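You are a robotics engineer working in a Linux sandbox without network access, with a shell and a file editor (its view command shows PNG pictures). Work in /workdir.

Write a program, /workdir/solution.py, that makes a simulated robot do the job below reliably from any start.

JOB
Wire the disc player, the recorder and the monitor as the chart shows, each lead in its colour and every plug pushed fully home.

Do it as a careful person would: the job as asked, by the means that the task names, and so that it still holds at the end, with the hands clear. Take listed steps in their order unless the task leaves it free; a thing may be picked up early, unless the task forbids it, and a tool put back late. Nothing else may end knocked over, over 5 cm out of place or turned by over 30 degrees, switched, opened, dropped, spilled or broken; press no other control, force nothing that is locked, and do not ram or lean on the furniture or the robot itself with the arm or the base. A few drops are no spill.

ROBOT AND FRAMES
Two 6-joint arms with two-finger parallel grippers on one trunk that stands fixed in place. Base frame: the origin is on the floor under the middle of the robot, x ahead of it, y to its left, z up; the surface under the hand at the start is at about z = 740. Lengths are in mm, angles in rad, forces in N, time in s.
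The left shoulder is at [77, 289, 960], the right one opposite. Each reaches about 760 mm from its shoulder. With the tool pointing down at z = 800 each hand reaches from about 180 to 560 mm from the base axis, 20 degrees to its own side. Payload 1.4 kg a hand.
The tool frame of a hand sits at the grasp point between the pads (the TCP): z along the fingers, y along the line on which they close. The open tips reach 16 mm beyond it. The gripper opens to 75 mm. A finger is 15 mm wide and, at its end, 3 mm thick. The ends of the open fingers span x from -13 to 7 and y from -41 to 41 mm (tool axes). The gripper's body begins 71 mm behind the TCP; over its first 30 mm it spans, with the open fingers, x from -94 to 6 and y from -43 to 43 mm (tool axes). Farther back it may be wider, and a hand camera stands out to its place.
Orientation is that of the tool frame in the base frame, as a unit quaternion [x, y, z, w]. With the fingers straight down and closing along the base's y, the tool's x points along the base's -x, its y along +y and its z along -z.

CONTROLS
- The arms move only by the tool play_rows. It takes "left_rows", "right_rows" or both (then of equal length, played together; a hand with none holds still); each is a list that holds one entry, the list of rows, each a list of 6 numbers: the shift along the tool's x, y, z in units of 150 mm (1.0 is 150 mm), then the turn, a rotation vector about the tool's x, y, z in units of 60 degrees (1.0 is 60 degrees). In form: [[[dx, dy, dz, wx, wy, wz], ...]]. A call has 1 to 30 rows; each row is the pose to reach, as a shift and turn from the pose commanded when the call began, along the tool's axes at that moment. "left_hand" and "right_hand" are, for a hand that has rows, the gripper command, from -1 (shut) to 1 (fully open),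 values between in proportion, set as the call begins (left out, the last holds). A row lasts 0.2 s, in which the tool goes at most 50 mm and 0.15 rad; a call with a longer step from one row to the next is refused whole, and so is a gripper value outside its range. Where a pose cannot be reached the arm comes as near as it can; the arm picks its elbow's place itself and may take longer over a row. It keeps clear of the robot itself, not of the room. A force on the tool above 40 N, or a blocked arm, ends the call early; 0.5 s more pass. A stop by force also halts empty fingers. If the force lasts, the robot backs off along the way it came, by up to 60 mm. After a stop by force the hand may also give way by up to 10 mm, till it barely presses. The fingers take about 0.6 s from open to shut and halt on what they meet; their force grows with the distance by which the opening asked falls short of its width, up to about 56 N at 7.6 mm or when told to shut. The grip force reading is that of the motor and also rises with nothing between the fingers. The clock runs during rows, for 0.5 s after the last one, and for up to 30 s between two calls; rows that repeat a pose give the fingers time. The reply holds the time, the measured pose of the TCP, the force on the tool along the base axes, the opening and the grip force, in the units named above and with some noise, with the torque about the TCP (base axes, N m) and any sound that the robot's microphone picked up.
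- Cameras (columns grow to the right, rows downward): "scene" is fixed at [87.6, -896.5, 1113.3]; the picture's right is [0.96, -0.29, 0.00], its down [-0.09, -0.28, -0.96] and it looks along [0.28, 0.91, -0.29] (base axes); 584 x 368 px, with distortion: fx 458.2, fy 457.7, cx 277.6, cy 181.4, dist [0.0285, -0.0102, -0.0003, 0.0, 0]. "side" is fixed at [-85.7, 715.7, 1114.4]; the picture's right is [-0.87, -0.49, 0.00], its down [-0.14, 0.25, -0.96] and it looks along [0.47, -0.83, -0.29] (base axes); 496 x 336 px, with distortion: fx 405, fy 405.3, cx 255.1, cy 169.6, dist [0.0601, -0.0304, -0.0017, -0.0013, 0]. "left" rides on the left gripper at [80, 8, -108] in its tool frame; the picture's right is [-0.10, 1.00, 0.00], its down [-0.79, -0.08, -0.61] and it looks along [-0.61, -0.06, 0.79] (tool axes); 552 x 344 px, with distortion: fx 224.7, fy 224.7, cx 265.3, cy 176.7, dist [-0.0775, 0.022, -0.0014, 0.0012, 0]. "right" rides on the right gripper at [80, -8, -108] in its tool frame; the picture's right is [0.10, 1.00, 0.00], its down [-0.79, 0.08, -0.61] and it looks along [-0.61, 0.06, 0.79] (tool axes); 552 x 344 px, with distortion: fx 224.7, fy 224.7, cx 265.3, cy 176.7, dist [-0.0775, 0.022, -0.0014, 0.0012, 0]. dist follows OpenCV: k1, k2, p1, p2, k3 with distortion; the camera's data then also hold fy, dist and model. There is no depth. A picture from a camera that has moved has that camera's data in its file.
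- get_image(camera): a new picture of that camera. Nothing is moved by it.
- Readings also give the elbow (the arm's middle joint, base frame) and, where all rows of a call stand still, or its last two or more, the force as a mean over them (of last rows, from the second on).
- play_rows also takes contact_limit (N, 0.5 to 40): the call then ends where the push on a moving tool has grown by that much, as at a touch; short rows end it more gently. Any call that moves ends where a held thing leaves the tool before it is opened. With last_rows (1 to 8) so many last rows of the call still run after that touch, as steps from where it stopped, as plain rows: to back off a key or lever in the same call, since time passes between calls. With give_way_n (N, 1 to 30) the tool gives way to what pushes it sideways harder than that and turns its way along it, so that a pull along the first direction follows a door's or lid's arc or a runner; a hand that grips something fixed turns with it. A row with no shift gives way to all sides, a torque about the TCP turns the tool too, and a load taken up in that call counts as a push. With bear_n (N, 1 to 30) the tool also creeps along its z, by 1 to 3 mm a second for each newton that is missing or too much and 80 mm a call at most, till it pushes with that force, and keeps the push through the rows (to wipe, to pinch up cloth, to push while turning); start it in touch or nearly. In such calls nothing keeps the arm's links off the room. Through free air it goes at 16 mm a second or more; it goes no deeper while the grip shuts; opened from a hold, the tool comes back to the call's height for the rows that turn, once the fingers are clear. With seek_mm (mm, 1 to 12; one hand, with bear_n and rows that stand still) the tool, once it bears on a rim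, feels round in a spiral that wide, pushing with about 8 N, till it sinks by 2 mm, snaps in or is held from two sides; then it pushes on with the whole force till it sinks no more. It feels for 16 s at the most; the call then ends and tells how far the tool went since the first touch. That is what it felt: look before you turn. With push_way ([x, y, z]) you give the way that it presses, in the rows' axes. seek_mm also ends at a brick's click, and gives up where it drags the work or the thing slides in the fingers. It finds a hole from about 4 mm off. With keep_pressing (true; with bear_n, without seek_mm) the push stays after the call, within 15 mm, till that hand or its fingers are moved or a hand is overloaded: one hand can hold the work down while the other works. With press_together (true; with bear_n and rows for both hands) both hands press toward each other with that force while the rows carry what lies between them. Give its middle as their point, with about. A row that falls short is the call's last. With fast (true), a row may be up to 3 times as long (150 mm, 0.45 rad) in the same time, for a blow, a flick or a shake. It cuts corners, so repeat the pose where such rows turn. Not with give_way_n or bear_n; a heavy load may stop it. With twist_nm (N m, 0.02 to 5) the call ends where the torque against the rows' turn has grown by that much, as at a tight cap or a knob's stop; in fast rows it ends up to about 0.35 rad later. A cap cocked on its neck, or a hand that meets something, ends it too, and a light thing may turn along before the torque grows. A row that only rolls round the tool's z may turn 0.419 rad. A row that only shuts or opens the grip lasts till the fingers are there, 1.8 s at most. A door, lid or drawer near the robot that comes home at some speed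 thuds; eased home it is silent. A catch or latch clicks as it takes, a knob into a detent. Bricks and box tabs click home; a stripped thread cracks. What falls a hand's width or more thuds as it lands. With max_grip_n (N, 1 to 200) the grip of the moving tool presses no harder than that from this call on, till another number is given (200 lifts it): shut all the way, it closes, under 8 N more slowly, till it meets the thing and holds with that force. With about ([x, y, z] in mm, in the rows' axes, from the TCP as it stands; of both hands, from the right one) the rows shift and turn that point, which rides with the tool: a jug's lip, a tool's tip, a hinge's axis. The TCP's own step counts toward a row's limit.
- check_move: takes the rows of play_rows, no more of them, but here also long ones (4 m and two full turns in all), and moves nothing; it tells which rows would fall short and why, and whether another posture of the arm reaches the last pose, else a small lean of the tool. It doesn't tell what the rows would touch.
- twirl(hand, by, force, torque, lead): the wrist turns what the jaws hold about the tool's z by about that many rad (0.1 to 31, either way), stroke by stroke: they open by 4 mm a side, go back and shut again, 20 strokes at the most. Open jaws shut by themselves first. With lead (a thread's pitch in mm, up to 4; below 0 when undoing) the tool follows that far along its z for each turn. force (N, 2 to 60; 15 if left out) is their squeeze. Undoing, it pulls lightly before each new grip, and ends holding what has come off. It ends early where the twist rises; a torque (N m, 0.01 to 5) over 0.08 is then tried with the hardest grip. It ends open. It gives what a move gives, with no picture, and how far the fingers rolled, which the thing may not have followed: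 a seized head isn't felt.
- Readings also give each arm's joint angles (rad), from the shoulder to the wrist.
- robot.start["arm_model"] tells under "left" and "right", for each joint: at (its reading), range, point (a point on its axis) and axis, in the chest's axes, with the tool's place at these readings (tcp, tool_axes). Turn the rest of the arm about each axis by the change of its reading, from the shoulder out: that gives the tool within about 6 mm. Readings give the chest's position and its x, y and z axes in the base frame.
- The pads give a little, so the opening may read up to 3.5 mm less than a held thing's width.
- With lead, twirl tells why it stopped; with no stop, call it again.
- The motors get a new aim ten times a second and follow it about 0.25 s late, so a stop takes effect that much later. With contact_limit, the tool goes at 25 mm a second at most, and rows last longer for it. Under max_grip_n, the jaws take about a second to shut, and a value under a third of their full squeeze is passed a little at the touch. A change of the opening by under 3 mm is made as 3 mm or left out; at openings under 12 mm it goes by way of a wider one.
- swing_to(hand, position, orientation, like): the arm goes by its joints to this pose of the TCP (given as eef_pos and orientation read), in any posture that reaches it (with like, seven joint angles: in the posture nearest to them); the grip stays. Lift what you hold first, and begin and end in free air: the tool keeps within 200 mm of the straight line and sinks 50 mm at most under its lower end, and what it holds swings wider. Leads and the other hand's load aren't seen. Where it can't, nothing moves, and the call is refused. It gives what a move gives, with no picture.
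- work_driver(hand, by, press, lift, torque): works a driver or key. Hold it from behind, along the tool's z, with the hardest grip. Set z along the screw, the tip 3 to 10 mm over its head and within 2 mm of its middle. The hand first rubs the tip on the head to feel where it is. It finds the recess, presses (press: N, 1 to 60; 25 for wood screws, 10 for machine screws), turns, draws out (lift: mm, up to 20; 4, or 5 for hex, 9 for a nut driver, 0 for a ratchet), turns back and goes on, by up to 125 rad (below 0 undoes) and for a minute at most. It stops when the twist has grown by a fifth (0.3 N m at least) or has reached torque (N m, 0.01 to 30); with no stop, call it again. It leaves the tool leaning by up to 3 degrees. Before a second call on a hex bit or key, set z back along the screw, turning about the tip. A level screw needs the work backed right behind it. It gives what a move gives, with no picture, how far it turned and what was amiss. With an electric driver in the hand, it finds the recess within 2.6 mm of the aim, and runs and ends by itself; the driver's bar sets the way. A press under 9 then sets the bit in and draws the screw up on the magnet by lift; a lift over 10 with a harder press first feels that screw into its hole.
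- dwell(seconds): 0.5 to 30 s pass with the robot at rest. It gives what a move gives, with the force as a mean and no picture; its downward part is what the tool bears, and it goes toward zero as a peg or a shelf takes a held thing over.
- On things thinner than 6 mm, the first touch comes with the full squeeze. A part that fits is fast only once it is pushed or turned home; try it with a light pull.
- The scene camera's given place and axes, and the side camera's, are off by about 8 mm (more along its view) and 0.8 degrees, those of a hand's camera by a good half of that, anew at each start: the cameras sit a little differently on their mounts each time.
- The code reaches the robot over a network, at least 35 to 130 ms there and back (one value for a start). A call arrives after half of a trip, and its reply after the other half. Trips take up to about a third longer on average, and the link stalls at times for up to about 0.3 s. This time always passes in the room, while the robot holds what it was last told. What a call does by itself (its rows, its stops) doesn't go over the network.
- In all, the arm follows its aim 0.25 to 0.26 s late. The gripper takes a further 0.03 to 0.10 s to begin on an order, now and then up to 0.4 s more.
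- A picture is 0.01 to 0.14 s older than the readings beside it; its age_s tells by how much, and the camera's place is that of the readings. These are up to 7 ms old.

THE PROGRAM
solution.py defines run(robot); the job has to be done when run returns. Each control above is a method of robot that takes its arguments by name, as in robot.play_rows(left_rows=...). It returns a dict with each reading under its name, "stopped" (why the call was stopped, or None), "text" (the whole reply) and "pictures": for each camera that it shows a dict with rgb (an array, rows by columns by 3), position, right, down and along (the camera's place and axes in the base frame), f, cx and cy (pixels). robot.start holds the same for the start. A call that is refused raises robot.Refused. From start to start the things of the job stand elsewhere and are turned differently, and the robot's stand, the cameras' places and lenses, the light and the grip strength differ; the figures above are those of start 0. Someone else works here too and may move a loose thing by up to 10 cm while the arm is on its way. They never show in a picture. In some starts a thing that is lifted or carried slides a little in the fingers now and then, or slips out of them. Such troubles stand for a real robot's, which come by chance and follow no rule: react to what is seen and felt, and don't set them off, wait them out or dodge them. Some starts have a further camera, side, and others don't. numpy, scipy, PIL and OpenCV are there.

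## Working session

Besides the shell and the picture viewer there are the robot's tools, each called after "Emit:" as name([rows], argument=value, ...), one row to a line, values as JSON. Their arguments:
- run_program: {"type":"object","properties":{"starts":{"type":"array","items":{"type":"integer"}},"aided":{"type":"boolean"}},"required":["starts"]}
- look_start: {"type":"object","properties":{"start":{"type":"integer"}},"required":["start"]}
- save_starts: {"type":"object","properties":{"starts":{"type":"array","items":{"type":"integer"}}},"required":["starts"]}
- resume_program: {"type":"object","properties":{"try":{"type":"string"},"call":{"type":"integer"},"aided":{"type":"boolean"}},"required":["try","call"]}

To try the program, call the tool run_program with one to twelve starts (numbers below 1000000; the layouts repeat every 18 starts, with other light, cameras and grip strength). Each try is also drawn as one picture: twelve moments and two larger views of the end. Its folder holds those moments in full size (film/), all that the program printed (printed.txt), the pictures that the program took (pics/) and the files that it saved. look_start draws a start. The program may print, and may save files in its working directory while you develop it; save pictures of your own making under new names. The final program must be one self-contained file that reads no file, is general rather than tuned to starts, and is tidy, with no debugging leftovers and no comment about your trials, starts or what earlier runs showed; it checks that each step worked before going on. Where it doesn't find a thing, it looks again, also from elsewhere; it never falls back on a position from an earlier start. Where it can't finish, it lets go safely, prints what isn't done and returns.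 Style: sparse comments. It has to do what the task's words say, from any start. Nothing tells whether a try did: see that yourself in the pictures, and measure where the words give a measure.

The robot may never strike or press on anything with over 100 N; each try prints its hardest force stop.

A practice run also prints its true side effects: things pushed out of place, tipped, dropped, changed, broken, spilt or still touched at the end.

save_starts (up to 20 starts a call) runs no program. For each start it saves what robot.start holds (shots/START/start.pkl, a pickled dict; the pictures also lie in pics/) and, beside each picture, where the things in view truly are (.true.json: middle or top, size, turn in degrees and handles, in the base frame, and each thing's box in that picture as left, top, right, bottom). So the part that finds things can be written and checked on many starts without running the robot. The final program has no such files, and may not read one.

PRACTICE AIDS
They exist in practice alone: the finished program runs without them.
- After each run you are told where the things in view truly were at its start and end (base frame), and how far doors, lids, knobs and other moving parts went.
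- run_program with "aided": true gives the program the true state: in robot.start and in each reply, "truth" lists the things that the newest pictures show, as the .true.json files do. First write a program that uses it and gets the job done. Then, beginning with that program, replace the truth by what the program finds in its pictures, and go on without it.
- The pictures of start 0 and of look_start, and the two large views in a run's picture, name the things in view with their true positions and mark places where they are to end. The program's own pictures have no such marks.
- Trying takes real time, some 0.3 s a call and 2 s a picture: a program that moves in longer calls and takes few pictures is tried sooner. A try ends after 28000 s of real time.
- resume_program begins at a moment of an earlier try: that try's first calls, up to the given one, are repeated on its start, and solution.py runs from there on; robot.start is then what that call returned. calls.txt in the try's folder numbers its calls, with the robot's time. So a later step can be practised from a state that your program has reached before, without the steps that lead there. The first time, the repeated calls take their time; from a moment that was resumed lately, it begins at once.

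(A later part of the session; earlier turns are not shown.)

```bash
cd /workdir/w; cat plugs.py
```

```text
from core import *

# ---------------------------------------------------------------- the plugs

RADIUS, HALF_BODY = 6.5, 13.
TIP = {'yellow': 31., 'white': 31., 'red': 31., 'black': 27.}
TIP_SHOWS = {'yellow': -.5, 'white': -.5, 'red': -.5, 'black': 1.5}  # where its edge appears in a hand's picture
COLOURS = ('yellow', 'white', 'red', 'black')


class Plug:
    def __init__(self, colour, centre, yaw=0., worth=0., view=None):
        self.colour, self.centre, self.yaw, self.worth = colour, centre, (yaw + np.pi) % (2 * np.pi) - np.pi, worth
        self.view, self.cable = view, []

    def become(self, other):
        self.centre, self.yaw, self.view = other.centre, other.yaw, other.view
        self.cable = trace(self)

    def points(self, along, left=0., up=0.):
        return (self.centre + np.multiply.outer(along, ahead(self.yaw))
                + np.multiply.outer(left, ahead(self.yaw + np.pi / 2)) + np.multiply.outer(up, UP))


def strength(rgb, colour):
    """A channel in which a plug of this colour stands out."""
    r, g, b = np.moveaxis(rgb, -1, 0)
    return {'yellow': (r + g) / 2 - b, 'red': r - (g + b) / 2, 'white': np.minimum(r, b), 'black': -np.maximum(r, b)}[colour]


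def rays(view):
    h, w = view.free.shape
    px = np.stack(np.meshgrid(np.arange(w), np.arange(h)), -1).reshape(-1, 1, 2).astype(np.float32)
    K = np.array([[view.f[0], 0, view.c[0]], [0, view.f[1], view.c[1]], [0, 0, 1]])
    xy = cv2.undistortPoints(px, K, view.dist).reshape(h, w, 2)
    return np.dstack([xy, np.ones((h, w))]) @ view.R.T


def colour_maps(view):
    """How much each pixel looks like each colour of lead, judged against the blue of the table."""
    log = np.log(cv2.GaussianBlur(view.rgb, (0, 0), .7) + 8)
    warm = log[..., 0] - log[..., 2]
    below = (rays(view)[..., 2] < -.3) & (view.free > 0)
    if below.sum() < 500:
        below = view.free > 0
    blue = below & (warm < np.percentile(warm[below], 15) + .12)
    weight = cv2.blur(blue.astype(np.float32), (91, 91))[..., None]
    table = (cv2.blur(log * blue[..., None], (91, 91)) + .02 * np.median(log[blue], 0)) / (weight + .02)
    r, g, b = np.moveaxis(log - table, -1, 0)

    def above(x, level, soft):
        return np.clip((x - level) / soft + .5, 0, 1).astype(np.float32)

    return {'yellow': above(g - b, .65, .4) * above(g, -.8, .3) * above(g - r, -.75, .2),
            'red': above(r - g, .62, .4),
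            'white': above(r - b, .3, .15) * above(b, -.45, .2) * above(r, .12, .25) * above(b - g, -.5, .2),
            'black': above(r - b, .1, .2) * above(-b, .68, .3) * above(-r, .2, .2),
            'table': above(b - r, -.3, .15) * above(b, -.9, .3) * above(-r, -.45, .2)}


def plug_outline(eye, centre, axis):
    """Points on the outline of a plug's body and sleeve, and the outward direction at each."""
    sight = unit(centre - eye)
    n = unit(np.cross(axis, sight))
    m = np.cross(n, axis)
    m *= -np.sign((m @ sight) * (axis @ sight) + 1e-9)
    spots = []
    for side in (n, -n):
        spots += [(axis * s + side * RADIUS, side) for s in (-10, -6, -2, 2, 6, 10)]
        for angle in (.15, .45, .75):
            out = m * np.cos(angle) + side * np.sin(angle)
            spots.append((axis * HALF_BODY + out * RADIUS, out + axis * .5))
        for angle in (.9, 1.1):
            out = -m * np.cos(angle) + side * np.sin(angle)
            spots.append((-axis * HALF_BODY + out * RADIUS, out - axis * .5))
        spots += [(axis * s + side * (3 + (s + 25) * .11), side) for s in (-24, -22)]
    X, out = map(np.array, zip(*spots))
    return centre + X, out


def fit_plug(view, colour, centre, yaw):
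    """Fit a lying plug to its outline. Gives its centre, its heading and the share of the outline that fits."""
    def outline(x):
        return plug_outline(view.p, centre + [x[0], x[1], 0], ahead(yaw + x[2]))

    channel = cv2.GaussianBlur(strength(view.rgb, colour), (0, 0), .6)
    x, spread = np.zeros(3), np.array([5, 5, .2])
    for reach in (3., 2., 1.2):
        X, out = outline(x)
        p = view.pixels(X)
        normal = unit(view.pixels(X + out) - p)
        scale = view.f[0] / ((centre - view.p) @ view.R[:, 2])
        s = np.arange(-1, 1.01, .04) * (max(reach * scale, 1.5) + 1)
        at = (p[:, None] + normal[:, None] * s[:, None]).astype(np.float32)
        line = cv2.remap(channel, at, None, cv2.INTER_LINEAR)
        k = max(int(round(1 / (s[1] - s[0]))), 1)
        drop = line[:, :-2 * k] - line[:, 2 * k:]
        best = drop.argmax(1)
        top = np.maximum(drop - .7 * drop.max(1, keepdims=True), 0) * (abs(np.arange(drop.shape[1]) - best[:, None]) <= 2 * k) + 1e-9
        edge = p + normal * (top @ s[k:-k] / top.sum(1))[:, None]
        seen = cv2.remap(view.free, at[:, 25:26], None, cv2.INTER_LINEAR)[:, 0] > .5
        weight = np.clip(drop.max(1) / max(.6 * np.median(drop.max(1)), 8), 0, 1) * seen

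        def misfit(x):
            r = ((view.pixels(outline(x)[0]) - edge) * normal).sum(1) * weight
            c = max(.3 * reach * scale, .5)
            return np.r_[np.sign(r) * c * np.sqrt(np.log1p((r / c) ** 2)) / .4, x / spread]

        fit = least_squares(misfit, x + 1e-3, method='lm', x_scale=spread, max_nfev=60)
        x = fit.x
    r = abs(fit.fun[:len(weight)]) * .4
    good = (weight > .5) & (r < weight * max(.7 * scale, .6))
    return centre + [x[0], x[1], 0], yaw + x[2], good.sum() / max(seen.sum(), .7 * len(seen))


def tail(view, colour, centre, yaw):
    """From 0 to 1: how unbroken the body's colour runs on behind a plug."""
    X = Plug(colour, centre, yaw).points(np.arange(6., -31, -1)[None], np.array([-1.5, 0, 1.5, -11, 11])[:, None])
    level, free = view.sample(X, strength(view.rgb, colour))
    ground = np.percentile(level[3:], 30)
    own = np.clip((level[:3].max(0) - ground) / max(np.median(level[:3, :13]) - ground, 5), 0, 1)
    own = np.where(free[1] > .5, own, .7)[20:]
    return (own.min() + own.mean()) / 2


def lying_plugs(view, world, colours, near=None, reach=450., heading=None):
    """The plugs on the table, within reach of a point and roughly of one heading if these are given."""
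    maps, z, found = view.maps, world.table + RADIUS, []
    c = view.p if near is None else near
    X = np.stack(np.broadcast_arrays(*np.meshgrid(c[0] + np.arange(-reach, reach, 1.5),
                                                  c[1] + np.arange(-reach, reach, 1.5)), z), -1)
    room = (world.clearance(X) > 6) & (np.linalg.norm(X - view.p, axis=-1) < 2.4 * (view.p[2] - z))
    inner = np.array([(s, t) for s in (-11, -5, 0, 5, 10) for t in (-4, 0, 4)] + [(s, 0) for s in range(-30, -15, 2)])
    outer = np.array([(s, t) for s in (-8, 0, 8) for t in (-10, 10)] + [(-30, -7), (-30, 7), (22, 0), (25, 0), (28, 0), (33, 0)])
    ring = np.array([ahead(a) * r for a in np.arange(0, 6.2, .3) for r in (22, 32)])
    flanks = np.array([[(s, side * t) for s in range(-20, 21, 5) for t in range(14, 40, 4)] for side in (-1, 1)])
    shifts = np.array([(s, t) for s in range(-15, 16, 3) for t in range(-8, 9, 2)])
    yaws = np.radians(np.arange(-180, 180, 7.5)) if heading is None else heading + np.radians(np.arange(-35, 36, 5))
    A = np.array([[ahead(y), ahead(y + np.pi / 2)] for y in yaws])
    for colour in colours:
        seen = maps[colour] * view.free
        crossed = np.maximum(seen, .6 * view.free * np.max([maps[other] for other in COLOURS], 0))
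        layer = view.sample(X, seen)[0] * room
        mass = cv2.GaussianBlur(layer, (0, 0), 3.5)
        peaks = np.argwhere((mass == cv2.dilate(mass, np.ones((5, 5)))) & (mass > .45) & (cv2.blur(layer, (31, 31)) < .55))
        tries = []
        for j, i in sorted(peaks, key=lambda k: -mass[tuple(k)])[:40]:
            table, free = view.sample(X[j, i] + ring[None], maps['table'])
            if (table * free).sum() < .4 * free.sum():
                continue
            centres = X[j, i] + shifts @ A
            inside, outside = (view.sample((centres[:, :, None] + (k @ A)[:, None]).reshape(-1, len(k), 3), m)[0].mean(1)
                               for k, m in ((inner, crossed), (outer, seen)))
            scores, centres = inside - outside, centres.reshape(-1, 3)
            while scores.max() > .55:
                k = scores.argmax()
                beside = centres[k] + flanks @ A[k // len(shifts)]
                table = view.sample(beside, np.maximum(maps['table'], 1 - view.free))[0]
                if np.maximum(table, world.clearance(beside) < 6).mean(1).min() > .25:
                    tries.append((scores[k], centres[k], yaws[k // len(shifts)]))
                scores[np.linalg.norm(centres - centres[k], axis=1) < 10] = 0
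        fits = []
        for score, centre, yaw in sorted(tries, key=lambda t: -t[0]):
            if any(np.linalg.norm(centre - plug.centre) < 8 for plug in fits):
                continue
            *fitted, quality = fit_plug(view, colour, centre, yaw)
            if quality > .5:
                centre, yaw = fitted
            if heading is None and tail(view, colour, centre, yaw + np.pi) > max(tail(view, colour, centre, yaw) + .05, .5):
                centre, yaw, quality = fit_plug(view, colour, centre, yaw + np.pi)
            steep = (view.p[2] - z) / np.linalg.norm(centre - view.p)
            fits.append(Plug(colour, centre, yaw, quality * score ** 3 * steep, view))
        kept = []
        for plug in sorted(fits, key=lambda p: -p.worth):
            if all(np.linalg.norm(plug.centre - k.points(np.arange(-15, 16, 5)), axis=1).min() > 9 for k in kept):
                kept.append(plug)
        found += kept
    return found


def merged(plugs):
    """One entry for each plug from several pictures, the best seen first."""
    out = []
    for plug in sorted(plugs, key=lambda p: -p.worth):
        same = [p for p in out if p.colour == plug.colour and np.linalg.norm(p.centre - plug.centre) < 20
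                and (p.view is not plug.view or min(p.worth, plug.worth) < .25)]
        if same:
            min(same, key=lambda p: np.linalg.norm(p.centre - plug.centre)).worth += plug.worth
        else:
            out.append(plug)
    return sorted(out, key=lambda p: -p.worth)


def pairings(plugs, count):
    """The ways to take so many pairs from the plugs."""
    if count == 0:
        yield []
    for i, j in itertools.combinations(range(len(plugs) * bool(count)), 2):
        for rest in pairings(plugs[i + 1:j] + plugs[j + 1:], count - 1):
            yield [[plugs[i], plugs[j]]] + rest


def unlike_ends(a, b):
    """How little two plugs look like the ends of one lead that lies in a U."""
    return (min(abs(np.linalg.norm(a.centre - b.centre) - 80) / 40, 3) + .5 * (1 - np.cos(a.yaw - b.yaw))
            + 4 / (1 + 5 * a.worth) + 4 / (1 + 5 * b.worth))


def fouling(plug, views, colours):
    """The area of other cables that all the near views show where the fingertips will grip."""
    along, left = (k.reshape(1, -1) for k in np.meshgrid(np.arange(-11., 12), np.r_[-16:-7, 8:17]))
    X = plug.points(along, left, np.array([[-4.5], [0], [4]]))
    seen = [np.max([view.sample(X, view.maps[colour] * view.free)[0] * (abs(left) > 11 * (colour == plug.colour))
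                    for colour in colours], 0) for view in views]
    return (np.min(seen, 0) > .5).sum(1).max()


def clutter(spot, view):
    """From 0 to 1: how surely the picture shows another cable near this spot."""
    X = spot.points(*np.meshgrid(np.arange(-20., 21, 2), np.arange(-20., 21, 2)), -4.)
    return min(sum(view.sample(X, view.maps[c] * view.free)[0].sum() for c in COLOURS if c != spot.colour) / 30, 1)


def trace(plug):
    """The cable behind a lying plug, as places to grip 5 mm apart."""
    if plug.view is None:
        return []
    ridge = cv2.morphologyEx(strength(plug.view.rgb, plug.colour), cv2.MORPH_TOPHAT, np.ones((11, 11))) * plug.view.free
    level = max(plug.view.sample(plug.points(np.arange(-32., -23)[None], np.arange(-3., 4)[:, None]), ridge)[0].max(0).mean(), 10)
    ridge = np.clip((ridge / level - .2) / .55, 0, 1)
    spot, yaw, found = plug.points(-26.), plug.yaw, []
    bends = np.linspace(-.45, .45, 19)
    for _ in range(38):
        yaws = yaw + bends[:, None, None] + bends[::3, None] * np.arange(5) * .6
        arcs = spot - 5 * np.cumsum(np.stack([np.cos(yaws), np.sin(yaws), 0 * yaws], -1), -2)
        seen = plug.view.sample(arcs.reshape(-1, 5, 3) - UP * 4, ridge)[0].reshape(yaws.shape)
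        score = (seen @ [.3, .25, .2, .15, .1]).max(1) - .5 * bends ** 2
        if score.max() < .35:
            break
        yaw += bends[score.argmax()]
        spot = spot - 5 * ahead(yaw)
        found.append(Plug(plug.colour, spot, yaw))
    return found


def covered(plug, other):
    """From 0 to 1: how clearly the other's cable breaks the colour of this one where they cross."""
    def path(end):
        return [Plug(end.colour, centre, end.yaw) for centre in end.points(np.arange(10, -27, -5))] + end.cable

    def gap(end, spots, k):
        X = np.hstack([spot.points(np.arange(2., -3, -1)[None], np.arange(-2, 2.1, .5)[:, None], -2.) for spot in spots])
        rgb = end.view.sample(X)[0][:, max(5 * k - 25, 0):5 * k + 30]
        change = np.linalg.norm(np.log((rgb + 20) / (np.median(rgb[3:6], (0, 1)) + 20)), axis=-1).min(0)
        return change[max(len(change) // 2 - 12, 0):][:25].max()

    if plug.view is None or other.view is None or plug.colour == other.colour:
        return 0.
    a, b, best = path(plug), path(other), 0.
    apart = np.linalg.norm(np.array([s.centre for s in a])[:, None] - [s.centre for s in b], axis=-1)
    while apart.min() < 6:
        i, j = np.unravel_index(apart.argmin(), apart.shape)
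        best = max(best, (gap(plug, a, i) - gap(other, b, j) - .2) / .3)
        apart[max(i - 4, 0):i + 5] = 99
    return min(best, 1.)


def crowding(plug, points):
    """From 0 to 1: how surely one of the points lies where the fingertips would grip."""
    along, left = (abs((points - plug.centre) @ ahead(plug.yaw + a)) for a in (0, np.pi / 2))
    return np.clip((20 - np.maximum(along + 5, left).min(initial=99)) / 5, 0, 1)


def within(loop, point):
    """From 0 to 1: how surely the point lies within the loop."""
    return np.clip(.5 + cv2.pointPolygonTest(loop[:, :2].astype(np.float32), point[:2].tolist(), True) / 50, 0, 1)


def trail(plug, spot, shift):
    """Where a spot on the cable and its plug come to lie when the spot is drawn along the table."""
    first = rod = plug.centre - spot.centre
    for _ in range(10):
        rod = unit(rod - shift / 10) * np.linalg.norm(first)
    swing = np.arctan2(np.cross(first, rod)[2], first @ rod)
    return (Plug(plug.colour, spot.centre + shift, spot.yaw + swing),
            Plug(plug.colour, spot.centre + shift + rod, plug.yaw + swing))


def free_shifts(view, world, plug, obstacles):
    """Ways from the plug to where shut fingers come down clear of cables and these points, the best first."""
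    steps = np.arange(-60, 61, 2.)
    along, across = np.meshgrid(steps, steps)
    shifts = along[..., None] * ahead(plug.yaw) + across[..., None] * ahead(plug.yaw + np.pi / 2)
    busy = np.zeros(along.shape)
    for height in np.arange(8, 46, 3):
        X = plug.centre + shifts + UP * height
        behind = view.p + (X - view.p) * (view.p[2] - plug.centre[2]) / (view.p[2] - X[..., 2:])
        s, t = ((behind - plug.centre) @ ahead(plug.yaw + a) for a in (0, np.pi / 2))
        table, free = view.sample(X, view.maps['table'])
        own = (abs(t) < 10 + .2 * np.maximum(-s - 25, 0)) & (s < 37)
        busy = np.maximum(busy, (1 - table) * (free > .99) * ~own * (world.clearance(behind) > 8))
    busy = busy > .65
    for point in obstacles:
        busy |= np.linalg.norm((plug.centre + shifts - point)[..., :2], axis=-1) < 5
    gap = 2 * np.minimum(cv2.distanceTransform(np.uint8(~busy), cv2.DIST_L2, 3), 50)
    cost = (np.hypot(along, across) + .3 * along + 12 * np.maximum(12 - gap, 0)
            + 5 * np.maximum(min(world.clearance(plug.centre), 40) - world.clearance(plug.centre + shifts), 0))
    return shifts.reshape(-1, 3)[cost.ravel().argsort()]


def tip_error(view, mount, tip, axis):
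    """How far the tip of a held plug lies from where it is believed, across the line of sight; None if unclear."""
    sight = unit(tip - mount[0])
    up = unit(axis - sight * (axis @ sight))
    s = np.arange(-14, 12, .25)
    X = tip + s[:, None, None] * up + np.linspace(-3, 3, 7)[:, None] * np.cross(up, sight)
    table = cv2.remap(view.maps['table'], view.pixels(X, mount).astype(np.float32), None, cv2.INTER_LINEAR).mean(1)
    edges = np.array([table[k:k + 10].mean() - table[k - 16:k].mean() for k in range(16, len(s) - 10)])
    return (s[edges.argmax() + 16], up) if edges.max() > .55 else None
```

```bash
cd /workdir/w; sed -n 1,420p job.py
```

```text
from plugs import *
from scipy.optimize import linear_sum_assignment

# ---------------------------------------------------------------- the job

CHART = [('red', (0, 'RIGHT OUT'), (1, 'RIGHT IN')),
         ('white', (1, 'AUDIO OUT'), (2, 'AUDIO IN')),
         ('white', (0, 'LEFT OUT'), (1, 'LEFT IN')),
         ('yellow', (0, 'VIDEO OUT'), (1, 'VIDEO IN')),
         ('black', (1, 'ANT OUT'), (2, 'ANT IN')),
         ('yellow', (1, 'VIDEO OUT'), (2, 'VIDEO IN'))]
CABLE = 325.
PITCH = np.radians(28)
OPEN = 24.
GRIP = np.array([.85, 0, 11.45])  # a held plug's centre in the tool frame
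AXIS, LEFT, NORMAL = tool_axes(0, PITCH)  # ahead, left and up of a held plug
FREE = {'yellow': 6.5, 'white': 6.5, 'red': 6.5, 'black': 2.}  # how deep a straight plug goes in with a light push
NARROW = [.02 * k for k in (-1, -2, -3, -4, -5, -4, -3, -2, -1, 0, 1, 2, 1, 0)]  # tilts that rock a plug
WIDE = [.03 * k for k in (-1, -2, -3, -4, -5, -6, -7, -8, -7, -6, -5, -4, -3, -2, -1, 0, 1, 2, 3, 2, 1, 0)]
GRIPS = [(0, PITCH), (0, 0), (np.pi, PITCH), (np.pi, 0)]  # the hand's heading from the plug's, and its pitch


class Failed(Exception):
    pass


class Tangled(Failed):
    """The plug cannot be taken from where it lies."""


class Lead:
    def __init__(self, colour, *sockets):
        self.colour, self.sockets = colour, sockets
        self.open = list(sockets)
        self.plugs, self.misses, self.laid, self.unsure = [], [], [], []
        self.looks = 0


class Job:
    def __init__(self, robot):
        self.robot, self.world = robot, World()
        self.arms = [Arm(robot, side) for side in ('left', 'right')]
        self.leads = [Lead(*link) for link in CHART]
        self.stands = [10., 17., 21.]  # the central push that each device takes without sliding, N
        for arm, other in zip(self.arms, self.arms[::-1]):
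            view = View(robot.start['pictures'][arm.side])
            arm.mount, _ = fit_mount([(view, arm.width)], arm.told_mount(view, *arm.home))
            arm.other = other

    def note(self, *words):
        pass

    # ------------------------------------------------------------ seeing and moving

    def look(self, arm, **options):
        reply = self.robot.get_image(camera=arm.side)
        arm.snapped |= 'snap' in reply['text']
        view = View(reply['pictures'][arm.side])
        p, R = arm.told_mount(view, *arm.chain(arm.q)[:2])
        R = view.R @ R.T
        arm.arrive(arm.solve(view.p - R @ p, R, arm.q))
        view.free = finger_mask(view, arm.mount, arm.width)
        self.world.observe(arm, view, **options)
        view.maps = colour_maps(view)
        return view

    def joints(self, arm, p, R, q=None):
        return arm.solve(p, R, arm.q if q is None else q, lambda q: self.world.tool(arm, q))

    def move(self, arm, poses, opening=None, step=36., **options):
        """Go straight through the true poses, slowing down at the end."""
        poses = [self.world.tool(arm)] + poses
        turns = [turn_of(a[1].T @ b[1]) for a, b in zip(poses, poses[1:])]
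        ends = np.cumsum([0] + [max(np.linalg.norm(b[0] - a[0]), 330 * np.linalg.norm(w), 1e-3)
                                for a, b, w in zip(poses, poses[1:], turns)])
        path, q, s = [], arm.q, 0.
        while s < ends[-1]:
            k = np.searchsorted(ends, s, 'right') - 1
            s = min(s + np.clip(.65 * (ends[-1] - s), 2.5, step), ends[k + 1])
            t = (s - ends[k]) / (ends[k + 1] - ends[k])
            q = self.joints(arm, poses[k][0] + t * (poses[k + 1][0] - poses[k][0]), poses[k][1] @ turn(turns[k] * t), q)
            path.append(q)
        return arm.follow(path, int(step < 10), opening, **options)

    def route(self, arm, p, R, height):
        """Poses that lead up, across in front of the devices, and down to the pose."""
        if arm.other.sign * (self.world.tool(arm.other)[0][1] - p[1]) < 330:
            self.park(arm.other)
        p0, R0 = self.world.tool(arm)
        p, z = np.array(p, float), self.world.table + height
        a, b = p0 + UP * max(z - p0[2], 0), p + UP * max(z - p[2], 0)
        start, end = (np.array([np.arctan2(-M[0, 1], M[1, 1]), np.arcsin(-M[2, 0])]) for M in (R0, R))
        poses = [(a, R0)]
        n = int(max(np.linalg.norm(b - a) / 40, abs(end - start).max() / .5)) + 1
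        for t in np.arange(1, n) / n:
            spot, (yaw, pitch) = a + (b - a) * t, start + (end - start) * t
            if all(self.world.known):
                room = 60 + 50 * (1 - pitch / PITCH)
                spot[0] -= max(room - self.world.clearance(spot + np.outer([-45, 0, 45], [0, 1, 0])).min(), 0)
            poses.append((spot, tool_axes(yaw, pitch)))
        return poses + [(b, R), (p, R)]

    def travel(self, arm, p, R, opening=None, height=110.):
        done = self.move(arm, self.route(arm, p, R, height), opening, rest=2)
        if not done and np.linalg.norm(self.world.tool(arm)[0] - p) > 60 or arm.strain() > 45:
            self.relax(arm)
            raise Tangled('the %s hand was held back' % arm.side)

    def park(self, arm):
        if abs(self.world.tool(arm)[0] - [290, 400 * arm.sign, 930]).max() > 40:
            self.travel(arm, [290, 400 * arm.sign, 930], tool_axes(0, 0), 0)

    def scan(self, x, y):
        """A picture from above of the table about this point."""
        arm, spot = self.arms[int(y < 0)], np.array([x - 60, np.clip(y, -480, 480), 920])
        spot[0] -= max(115 - self.world.clearance(spot + np.outer([-60, 0, 60], [0, 1, 0])).min(), 0)
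        spot[0] = np.clip(spot[0], 300, 420)
        self.travel(arm, spot, tool_axes(0, 0), 0)
        view = self.look(arm, doubt=1.5)
        for d in range(3):
            if self.world.missing(view, d):
                found = self.world.recover(arm, view, d)
                self.note('RECOVER', d, found, self.world.place(d))
        return view

    # ------------------------------------------------------------ finding the devices and the leads

    def survey(self):
        """Find the three panels, and with them the errors of both arms."""
        for back, aside, up in ((0, 0, 0), (-30, 70, -20), (20, -60, 20)):
            for arm in self.arms:
                for (x, y, z), yaw, pitch, opening in (((320, 40, 870), 0, 25, 75), ((330, 230, 860), 10, 25, 0),
                                                       ((310, 400, 900), 0, 12, 75)):
                    self.travel(arm, [x - back, (y + aside) * arm.sign, z + up],
                                tool_axes(*np.radians([yaw * arm.sign, pitch])), opening)
                    self.look(arm, search=True)
            if all(self.world.known) and all(map(self.world.calibrated, self.arms)):
                return
        raise Failed('a device was not found')

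    def find_leads(self):
        found = []
        for x, ys in ((0, (-400, -250, -90, 90, 250, 400)), (480, (330, 170, 10, -170, -330))):
            for y in ys:
                found += lying_plugs(self.scan(x, y), self.world, COLOURS)
            found = merged(found)
            if all(sum(p.colour == c and p.worth > .5 for p in found) >= 2 * sum(c == link[0] for link in CHART)
                   for c in COLOURS):
                break
        self.note('found', found)
        for colour in COLOURS:
            leads = sorted((lead for lead in self.leads if lead.colour == colour), key=lambda lead: lead.sockets[0][0])
            plugs = [p for p in found if p.colour == colour][:6]
            plugs += [Plug(colour, self.front_of(lead)) for lead in leads for _ in lead.sockets]
            pairs = min(pairings(plugs, len(leads)), key=lambda pairs: sum(unlike_ends(*pair) for pair in pairs))
            for lead, pair in zip(leads, sorted(pairs, key=lambda pair: -max(pair, key=lambda p: p.worth).centre[1])):
                lead.plugs = pair
                for plug in pair:
                    plug.cable = trace(plug)

    def front_of(self, lead):
        middle = np.mean([self.world.socket(*socket)[0] for socket in lead.sockets], 0)
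        return np.array([middle[0] - 130, middle[1], self.world.table + RADIUS])

    def loop(self, lead):
        """Roughly where the lead hangs once both its plugs are in."""
        (a, way_a), (b, way_b) = (self.world.socket(*socket) for socket in lead.sockets)
        legs = [spot - np.outer((0, 10, 20, 30), way) for spot, way in ((a, way_a), (b, way_b))]
        a, b, t = a - 40 * way_a, b - 40 * way_b, np.linspace(0, 1, 50)[:, None]
        for k in range(20, 260, 4):
            X = (1 - t) ** 2 * (a * (1 + 2 * t) - 3 * t * k * way_a) + t ** 2 * (b * (3 - 2 * t) - 3 * (1 - t) * k * way_b)
            if np.linalg.norm(np.diff(X, axis=0), axis=1).sum() > CABLE:
                break
        return np.vstack([legs[0], X, legs[1][::-1]])

    def loops(self):
        return [self.loop(lead) for lead in self.leads if not lead.open]

    def points(self, leads):
        """Where these leads hang or lie."""
        return np.vstack([np.empty((0, 3))] + [self.loop(lead) for lead in leads if not lead.open]
                         + [spot.centre for lead in leads for plug in lead.plugs for spot in plug.cable]
                         + [plug.points(np.arange(-20, 30, 10)) for lead in leads for plug in lead.plugs])

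    def others(self, lead):
        return self.points([other for other in self.leads if other is not lead])

    def next_lead(self, leads):
        """The lead to begin with, so that none has a cable beside its plugs or over it when its turn comes."""
        def harm(a, b):
            gaps = np.array([np.linalg.norm((loops[a] - p.centre)[:, :2], axis=1).min() for p in b.plugs])
            middle, way = np.mean([p.centre for p in a.plugs], 0), unit(sum(ahead(p.yaw) for p in a.plugs))
            in_bight = any(-170 < (p.centre - middle) @ way < 0 and abs((p.centre - middle) @ np.cross(UP, way)) < 48
                           for p in b.plugs)
            inside = np.array([within(loops[a], p.centre) for p in sorted(b.plugs, key=lambda p: -p.centre[1])])
            spanned = np.array([within(loops[a], spot) for spot in loops[b][[2, -3]]])
            wraps = len(inside) == 2 and abs(inside - (spanned > .5)).sum() * (.7 * inside.max() - .4 * inside.min())
            return (np.clip((34 - gaps) / 16, 0, 1).sum() + wraps + 1.5 * sum(crowding(p, self.points([b])) for p in a.plugs)
                    + max(3 * under[a, b], 2.5 * in_bight * (1 - under[b, a])))

        pairs = list(itertools.permutations(leads, 2))
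        loops = {lead: self.loop(lead) for lead in leads}
        under = {(a, b): max((covered(p, q) for p in a.plugs for q in b.plugs), default=0) for a, b in pairs}
        cost = {(a, b): harm(a, b) if a.plugs else 0 for a, b in pairs}
        order = min(itertools.permutations(leads),
                    key=lambda order: round(sum(cost[pair] for pair in itertools.combinations(order, 2)), 1))
        self.note('order', [(l.colour, l.sockets[0][0]) for l in order], sum(cost[pair] for pair in itertools.combinations(order, 2)), [(a.colour, a.sockets[0][0], 'under', b.colour, b.sockets[0][0], round(float(u), 1)) for (a, b), u in under.items() if u > 0])
        return order[0]

    def assign(self, lead, colour, found):
        """Update the loose plugs of a colour from those found. Tells whether all of this lead's are among them."""
        old = [(other, p) for other in self.leads if other.colour == colour for p in other.plugs]
        cost = np.array([[70. if other is lead else 120.] * (len(found) + len(old)) for other, _ in old], ndmin=2)
        for (i, (other, was)), (j, now) in itertools.product(enumerate(old), enumerate(found)):
            gap = np.linalg.norm(was.centre - now.centre)
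            cost[i, j] = (min(.2 * gap, 35) if other is lead else gap) + 20 / (1 + 2 * now.worth)
            cost[i, j] += sum(max(np.linalg.norm(now.centre - s) - CABLE - 30, 0) for s in self.fixed(other))
        picks = linear_sum_assignment(cost)[1]
        if any(other is lead and j >= len(found) for (other, _), j in zip(old, picks)):
            return False
        for (_, plug), j in zip(old, picks):
            if j < len(found):
                plug.become(found[j])
        return True

    def fixed(self, lead):
        return [self.world.socket(*socket)[0] for socket in lead.sockets if socket not in lead.open]

    def loose_plugs(self, view):
        """The plugs that a picture shows; those in line with a plug that is in, or with its cable, count less."""
        found = lying_plugs(view, self.world, {lead.colour for lead in self.leads if lead.plugs})
        for plug in found:
            leads = [lead for lead in self.leads if lead.colour == plug.colour]
            X = np.vstack([np.empty((0, 3))] + [self.loop(lead) for lead in leads if not lead.open]
                          + [spot - 25 * ahead(0) for lead in leads for spot in self.fixed(lead)])
            X[:, 2] -= np.interp(self.world.clearance(X), (50, 130), (0, 40))
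            gap = np.linalg.norm(np.cross(X - view.p, unit(plug.centre - view.p)), axis=1).min(initial=99)
            plug.worth *= np.clip(gap / 35, .1, 1)
        return found

    def refind(self, lead):
        """Look again for the lead's loose plugs, and note where the others lie now."""
        x, y = np.mean([p.centre for p in lead.plugs], 0)[:2]
        for spot in self.fixed(lead):
            y = np.clip(y, spot[1] - 150, spot[1] + 150)
        lead.looks += 1
        y += 25 * (lead.looks % 3 - 1) * (lead.looks > 2)
        found = []
        for dx, dy, least in ((0, 0, .3), (60, 100, .3), (60, -100, .3), (-60, 240, .2), (-60, -240, .12)):
            found = merged(found + self.loose_plugs(self.scan(x + dx, y + dy)))
            own = [p for p in found if p.colour == lead.colour and p.worth > least]
            self.note('refind', [p for p in found if p.colour == lead.colour and p.worth > .1])
            if self.assign(lead, lead.colour, own):
                break
        else:
            if not self.assign(lead, lead.colour, own * 2):  # one plug may hide the other
                raise Failed('a %s plug was not found' % lead.colour)
        for colour in {p.colour for p in found} - {lead.colour}:
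            self.assign(None, colour, [p for p in found if p.colour == colour and p.worth > .3])

    # ------------------------------------------------------------ taking and carrying a plug

    def grasp_pose(self, plug, grip, lift=0., shift=0.):
        R = tool_axes(plug.yaw + grip[0], grip[1])
        return np.r_[plug.centre[:2], self.world.table + RADIUS + lift] + shift - R @ GRIP, R

    def clear(self, p, R):
        """Whether the hand stays off the devices, and the open fingers off the plugs that are in."""
        X = p + HAND @ R.T
        if (self.world.clearance(X) < np.where(X[:, 2] > self.world.table + 92, -20, 8)).any():
            return False
        sockets = [self.world.socket(*s) for lead in self.leads for s in lead.sockets if s not in lead.open]
        x, y, z = ((np.reshape([spot - way * s for spot, way in sockets for s in (5, 15, 25, 35)], (-1, 3)) - p) @ R).T
        front, thick = np.interp(-z, -FINGER_FRONT[:, 2], FINGER_FRONT[:, 0]), np.interp(-z, *(FINGER_BACK * [0, 1, -1]).T[:0:-1])
        return not ((front - 4 < x) & (x < 14) & (abs(y) < OPEN / 2 + thick + 3) & (z < 15)).any()

    def reach(self, arm, p, R):
        return arm.reaches(p, R, lambda q: self.world.tool(arm, q)) - .07

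    def can_grip(self, arm, spot, grip, spare=0.):
        pose = self.grasp_pose(spot, grip)
        return self.clear(*pose) and self.reach(arm, *pose) > -spare

    def locate(self, arm, plug, reach):
        """Correct the plug's place from a near picture. Gives the picture, and how far off the plug was."""
        view = self.look(arm)
        seen = lying_plugs(view, self.world, [plug.colour], plug.centre, reach, plug.yaw)
        self.note('seen', seen)
        best = max(seen, key=lambda p: p.worth - .15 * (np.linalg.norm(p.centre - plug.centre) > 8), default=None)
        if best is None or best.worth < .1 + .15 * (np.linalg.norm(best.centre - plug.centre) > 8):
            return view, None
        gap = np.linalg.norm(best.centre - plug.centre)
        plug.centre, plug.yaw = best.centre, best.yaw
        return view, gap

    def reach_for(self, arm, lead, plug, grip):
        """Bring the open fingers just above the plug, with other cables swept aside."""
        self.travel(arm, *self.grasp_pose(plug, grip, 60), 0)
        above, gap = self.locate(arm, plug, 25)
        if gap is None or not self.can_grip(arm, plug, grip, .05):
            raise Failed('a %s plug had moved' % plug.colour)
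        loops = np.vstack([np.empty((0, 3))] + self.loops())
        shift = next(shift for shift in free_shifts(above, self.world, plug, loops[self.world.clearance(loops) < 75])
                     if all(self.clear(*self.grasp_pose(plug, grip, 16, shift * t)) for t in (.3, .6, 1)))
        self.note('shift', shift)
        self.move(arm, [self.grasp_pose(plug, grip, lift, shift) for lift in (52, 16)])
        if np.linalg.norm(shift) > 3:
            self.move(arm, [self.grasp_pose(plug, grip, 16)], step=8, learn=False)
        if np.linalg.norm(self.world.tool(arm)[0] - self.grasp_pose(plug, grip, 16)[0]) > 10:
            raise Tangled('a cable hung over a %s plug' % plug.colour)
        arm.send([arm.order] * 2, OPEN)
        near, gap = self.locate(arm, plug, 18)
        if gap and gap > 8:
            raise Failed('a %s plug had moved' % plug.colour)
        # Deep shadow looks like black cable, so black counts only where that lead is known to pass.
        black = self.points([other for other in self.leads if other.colour == 'black' != plug.colour])
        colours = COLOURS[:3 + (np.linalg.norm((black - plug.centre)[:, :2], axis=1).min(initial=99) < 25)]
        area = fouling(plug, (above, near), colours)
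        self.note('fouling', area)
        if area > 25 + 15 * len(lead.misses):
            raise Tangled('a cable lay beside a %s plug' % plug.colour)

    def pinch(self, arm, spot, grip, least, most):
        """Grip with the fingertips on the table. Gives the spot in the tool frame."""
        self.move(arm, [self.grasp_pose(spot, grip, lift) for lift in (11, -2.5)], step=6, learn=False)
        p, R = self.world.tool(arm)
        if p[2] - self.grasp_pose(spot, grip)[0][2] > 4.5:
            raise Tangled('the fingers did not get down beside a %s lead' % spot.colour)
        arm.send([arm.q] * 4, 0)
        self.note('held', (spot.centre - p) @ R, arm.width)
        if not least < arm.width < most:
            raise Failed('a %s lead was missed' % spot.colour)
        return (spot.centre - p) @ R

    def haul(self, arm, poses, stage=30., **options):
        """Take what is held through the poses in short stages, so that a cable that has caught is not pulled on."""
        part, width = [], arm.width
        for pose in poses:
            part.append(pose)
            if pose is poses[-1] or np.linalg.norm(pose[0] - self.world.tool(arm)[0]) > stage:
                self.move(arm, part, rest=1 + (pose is poses[-1]), **options)
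                part = []
                if arm.width < .6 * width:
                    raise Failed('a lead slipped out')
                if np.linalg.norm(self.world.tool(arm)[0] - pose[0]) > 16:
                    raise Tangled('a cable caught')

    def carry(self, arm, p, R):
        self.haul(arm, self.route(arm, p, R, 85.))

    def put_down(self, arm, plug, grip):
        self.travel(arm, *self.grasp_pose(plug, grip, 10), height=85.)
        self.move(arm, [self.grasp_pose(plug, grip, -1)], step=5, learn=False)

    def let_go(self, arm):
        """Open and rise, till the fingers shut on nothing."""
        for opening in (OPEN, 36, 36):
            arm.send([arm.q] * 3, opening)
            p, R = self.world.tool(arm)
            self.move(arm, [(p + UP * 20 - R @ AXIS * 3, R), (p + UP * 45 - R @ AXIS * 25, R)])
            arm.send([arm.order] * 2, 0)
            if arm.width < .5:
                break
            self.note('STILL HELD', arm.width)

    # ------------------------------------------------------------ plugging in

    def socket_pose(self, socket, tip, depth, lift=0., nod=0., swing=0.):
        """The pose that sets the pin's tip so deep in the socket."""
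        spot, way = self.world.socket(*socket)
        R = tool_axes(self.world.place(socket[0])[2] + swing, PITCH - nod)
        return spot + way * depth + UP * lift - R @ tip, R

    def felt(self, arm, socket, tip, push=np.zeros(3)):
        """The pin's tip from the socket, as the arm bends under this push: depth, left, up."""
        q = arm.q - BENDING * (push @ arm.jacobian(arm.q, tip)[:3])
        (p, R), (spot, way) = self.world.tool(arm, q), self.world.socket(*socket)
        return np.array([way, np.cross(UP, way), UP]) @ (p + R @ tip - spot)

    def sight_panel(self, arm, d, **options):
        """A picture that is sure to show where panel d stands."""
        view = self.look(arm, **options)
        return sum(mark[0] == d for mark in view.marks) >= 2 or self.world.recover(arm, view, d)

    def check_grip(self, arm, socket, colour, tip):
        """Carry the plug before its socket, dip it against the table's blue and see where its tip is."""
        for depth, lift in ((-75, 25), (-110, 40)):
            self.carry(arm, *self.socket_pose(socket, tip, depth, lift, PITCH - .1))
            seen = tip_error(self.look(arm), arm.mount, tip, AXIS)
            self.note('tip', seen and seen[0])
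            if seen and abs(seen[0] - TIP_SHOWS[colour]) < 5:
                error = seen[0] - TIP_SHOWS[colour]
                rise = error * (.25 if error > 0 else .7)  # a tip that shows high has mostly slid ahead
                return tip + NORMAL * rise + AXIS * (error - rise * (seen[1] @ NORMAL)) / (seen[1] @ AXIS)
        raise Failed('a %s plug sat askew in the fingers' % colour)

    def approach(self, arm, socket, tip):
        """Bring the pin near the socket, guided by the panel's print."""
        self.move(arm, [self.socket_pose(socket, tip, -32, 15), self.socket_pose(socket, tip, -25)], step=25)
        if not self.sight_panel(arm, socket[0]):
            self.move(arm, [self.socket_pose(socket, tip, -90, 35)], rest=2)
            if not self.sight_panel(arm, socket[0]):
                raise Failed('the %s was lost from sight' % PANELS[socket[0]].name.lower())
            self.move(arm, [self.socket_pose(socket, tip, -32, 15), self.socket_pose(socket, tip, -25)], step=25)
            self.look(arm)
        self.move(arm, [self.socket_pose(socket, tip, -12)], step=8)
        self.look(arm)

    def creep(self, arm, socket, tip, *depths):
        arm.creep([self.joints(arm, *self.socket_pose(socket, tip, depth)) for depth in depths])

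    def line_up(self, arm, socket, tip):
        """Bring the pin just before the hole."""
        for depths in ((-7,), (-17, -12, -7), (-20, -12, -7)):
            self.move(arm, [self.socket_pose(socket, tip, depth) for depth in depths], step=8)
            misses = [self.felt(arm, socket, tip)]
            for depth in (-5.5, -4.2, -3):
                if np.linalg.norm(misses[-1][1:]) > .7:
                    self.creep(arm, socket, tip, depth)
                    misses.append(self.felt(arm, socket, tip))
```

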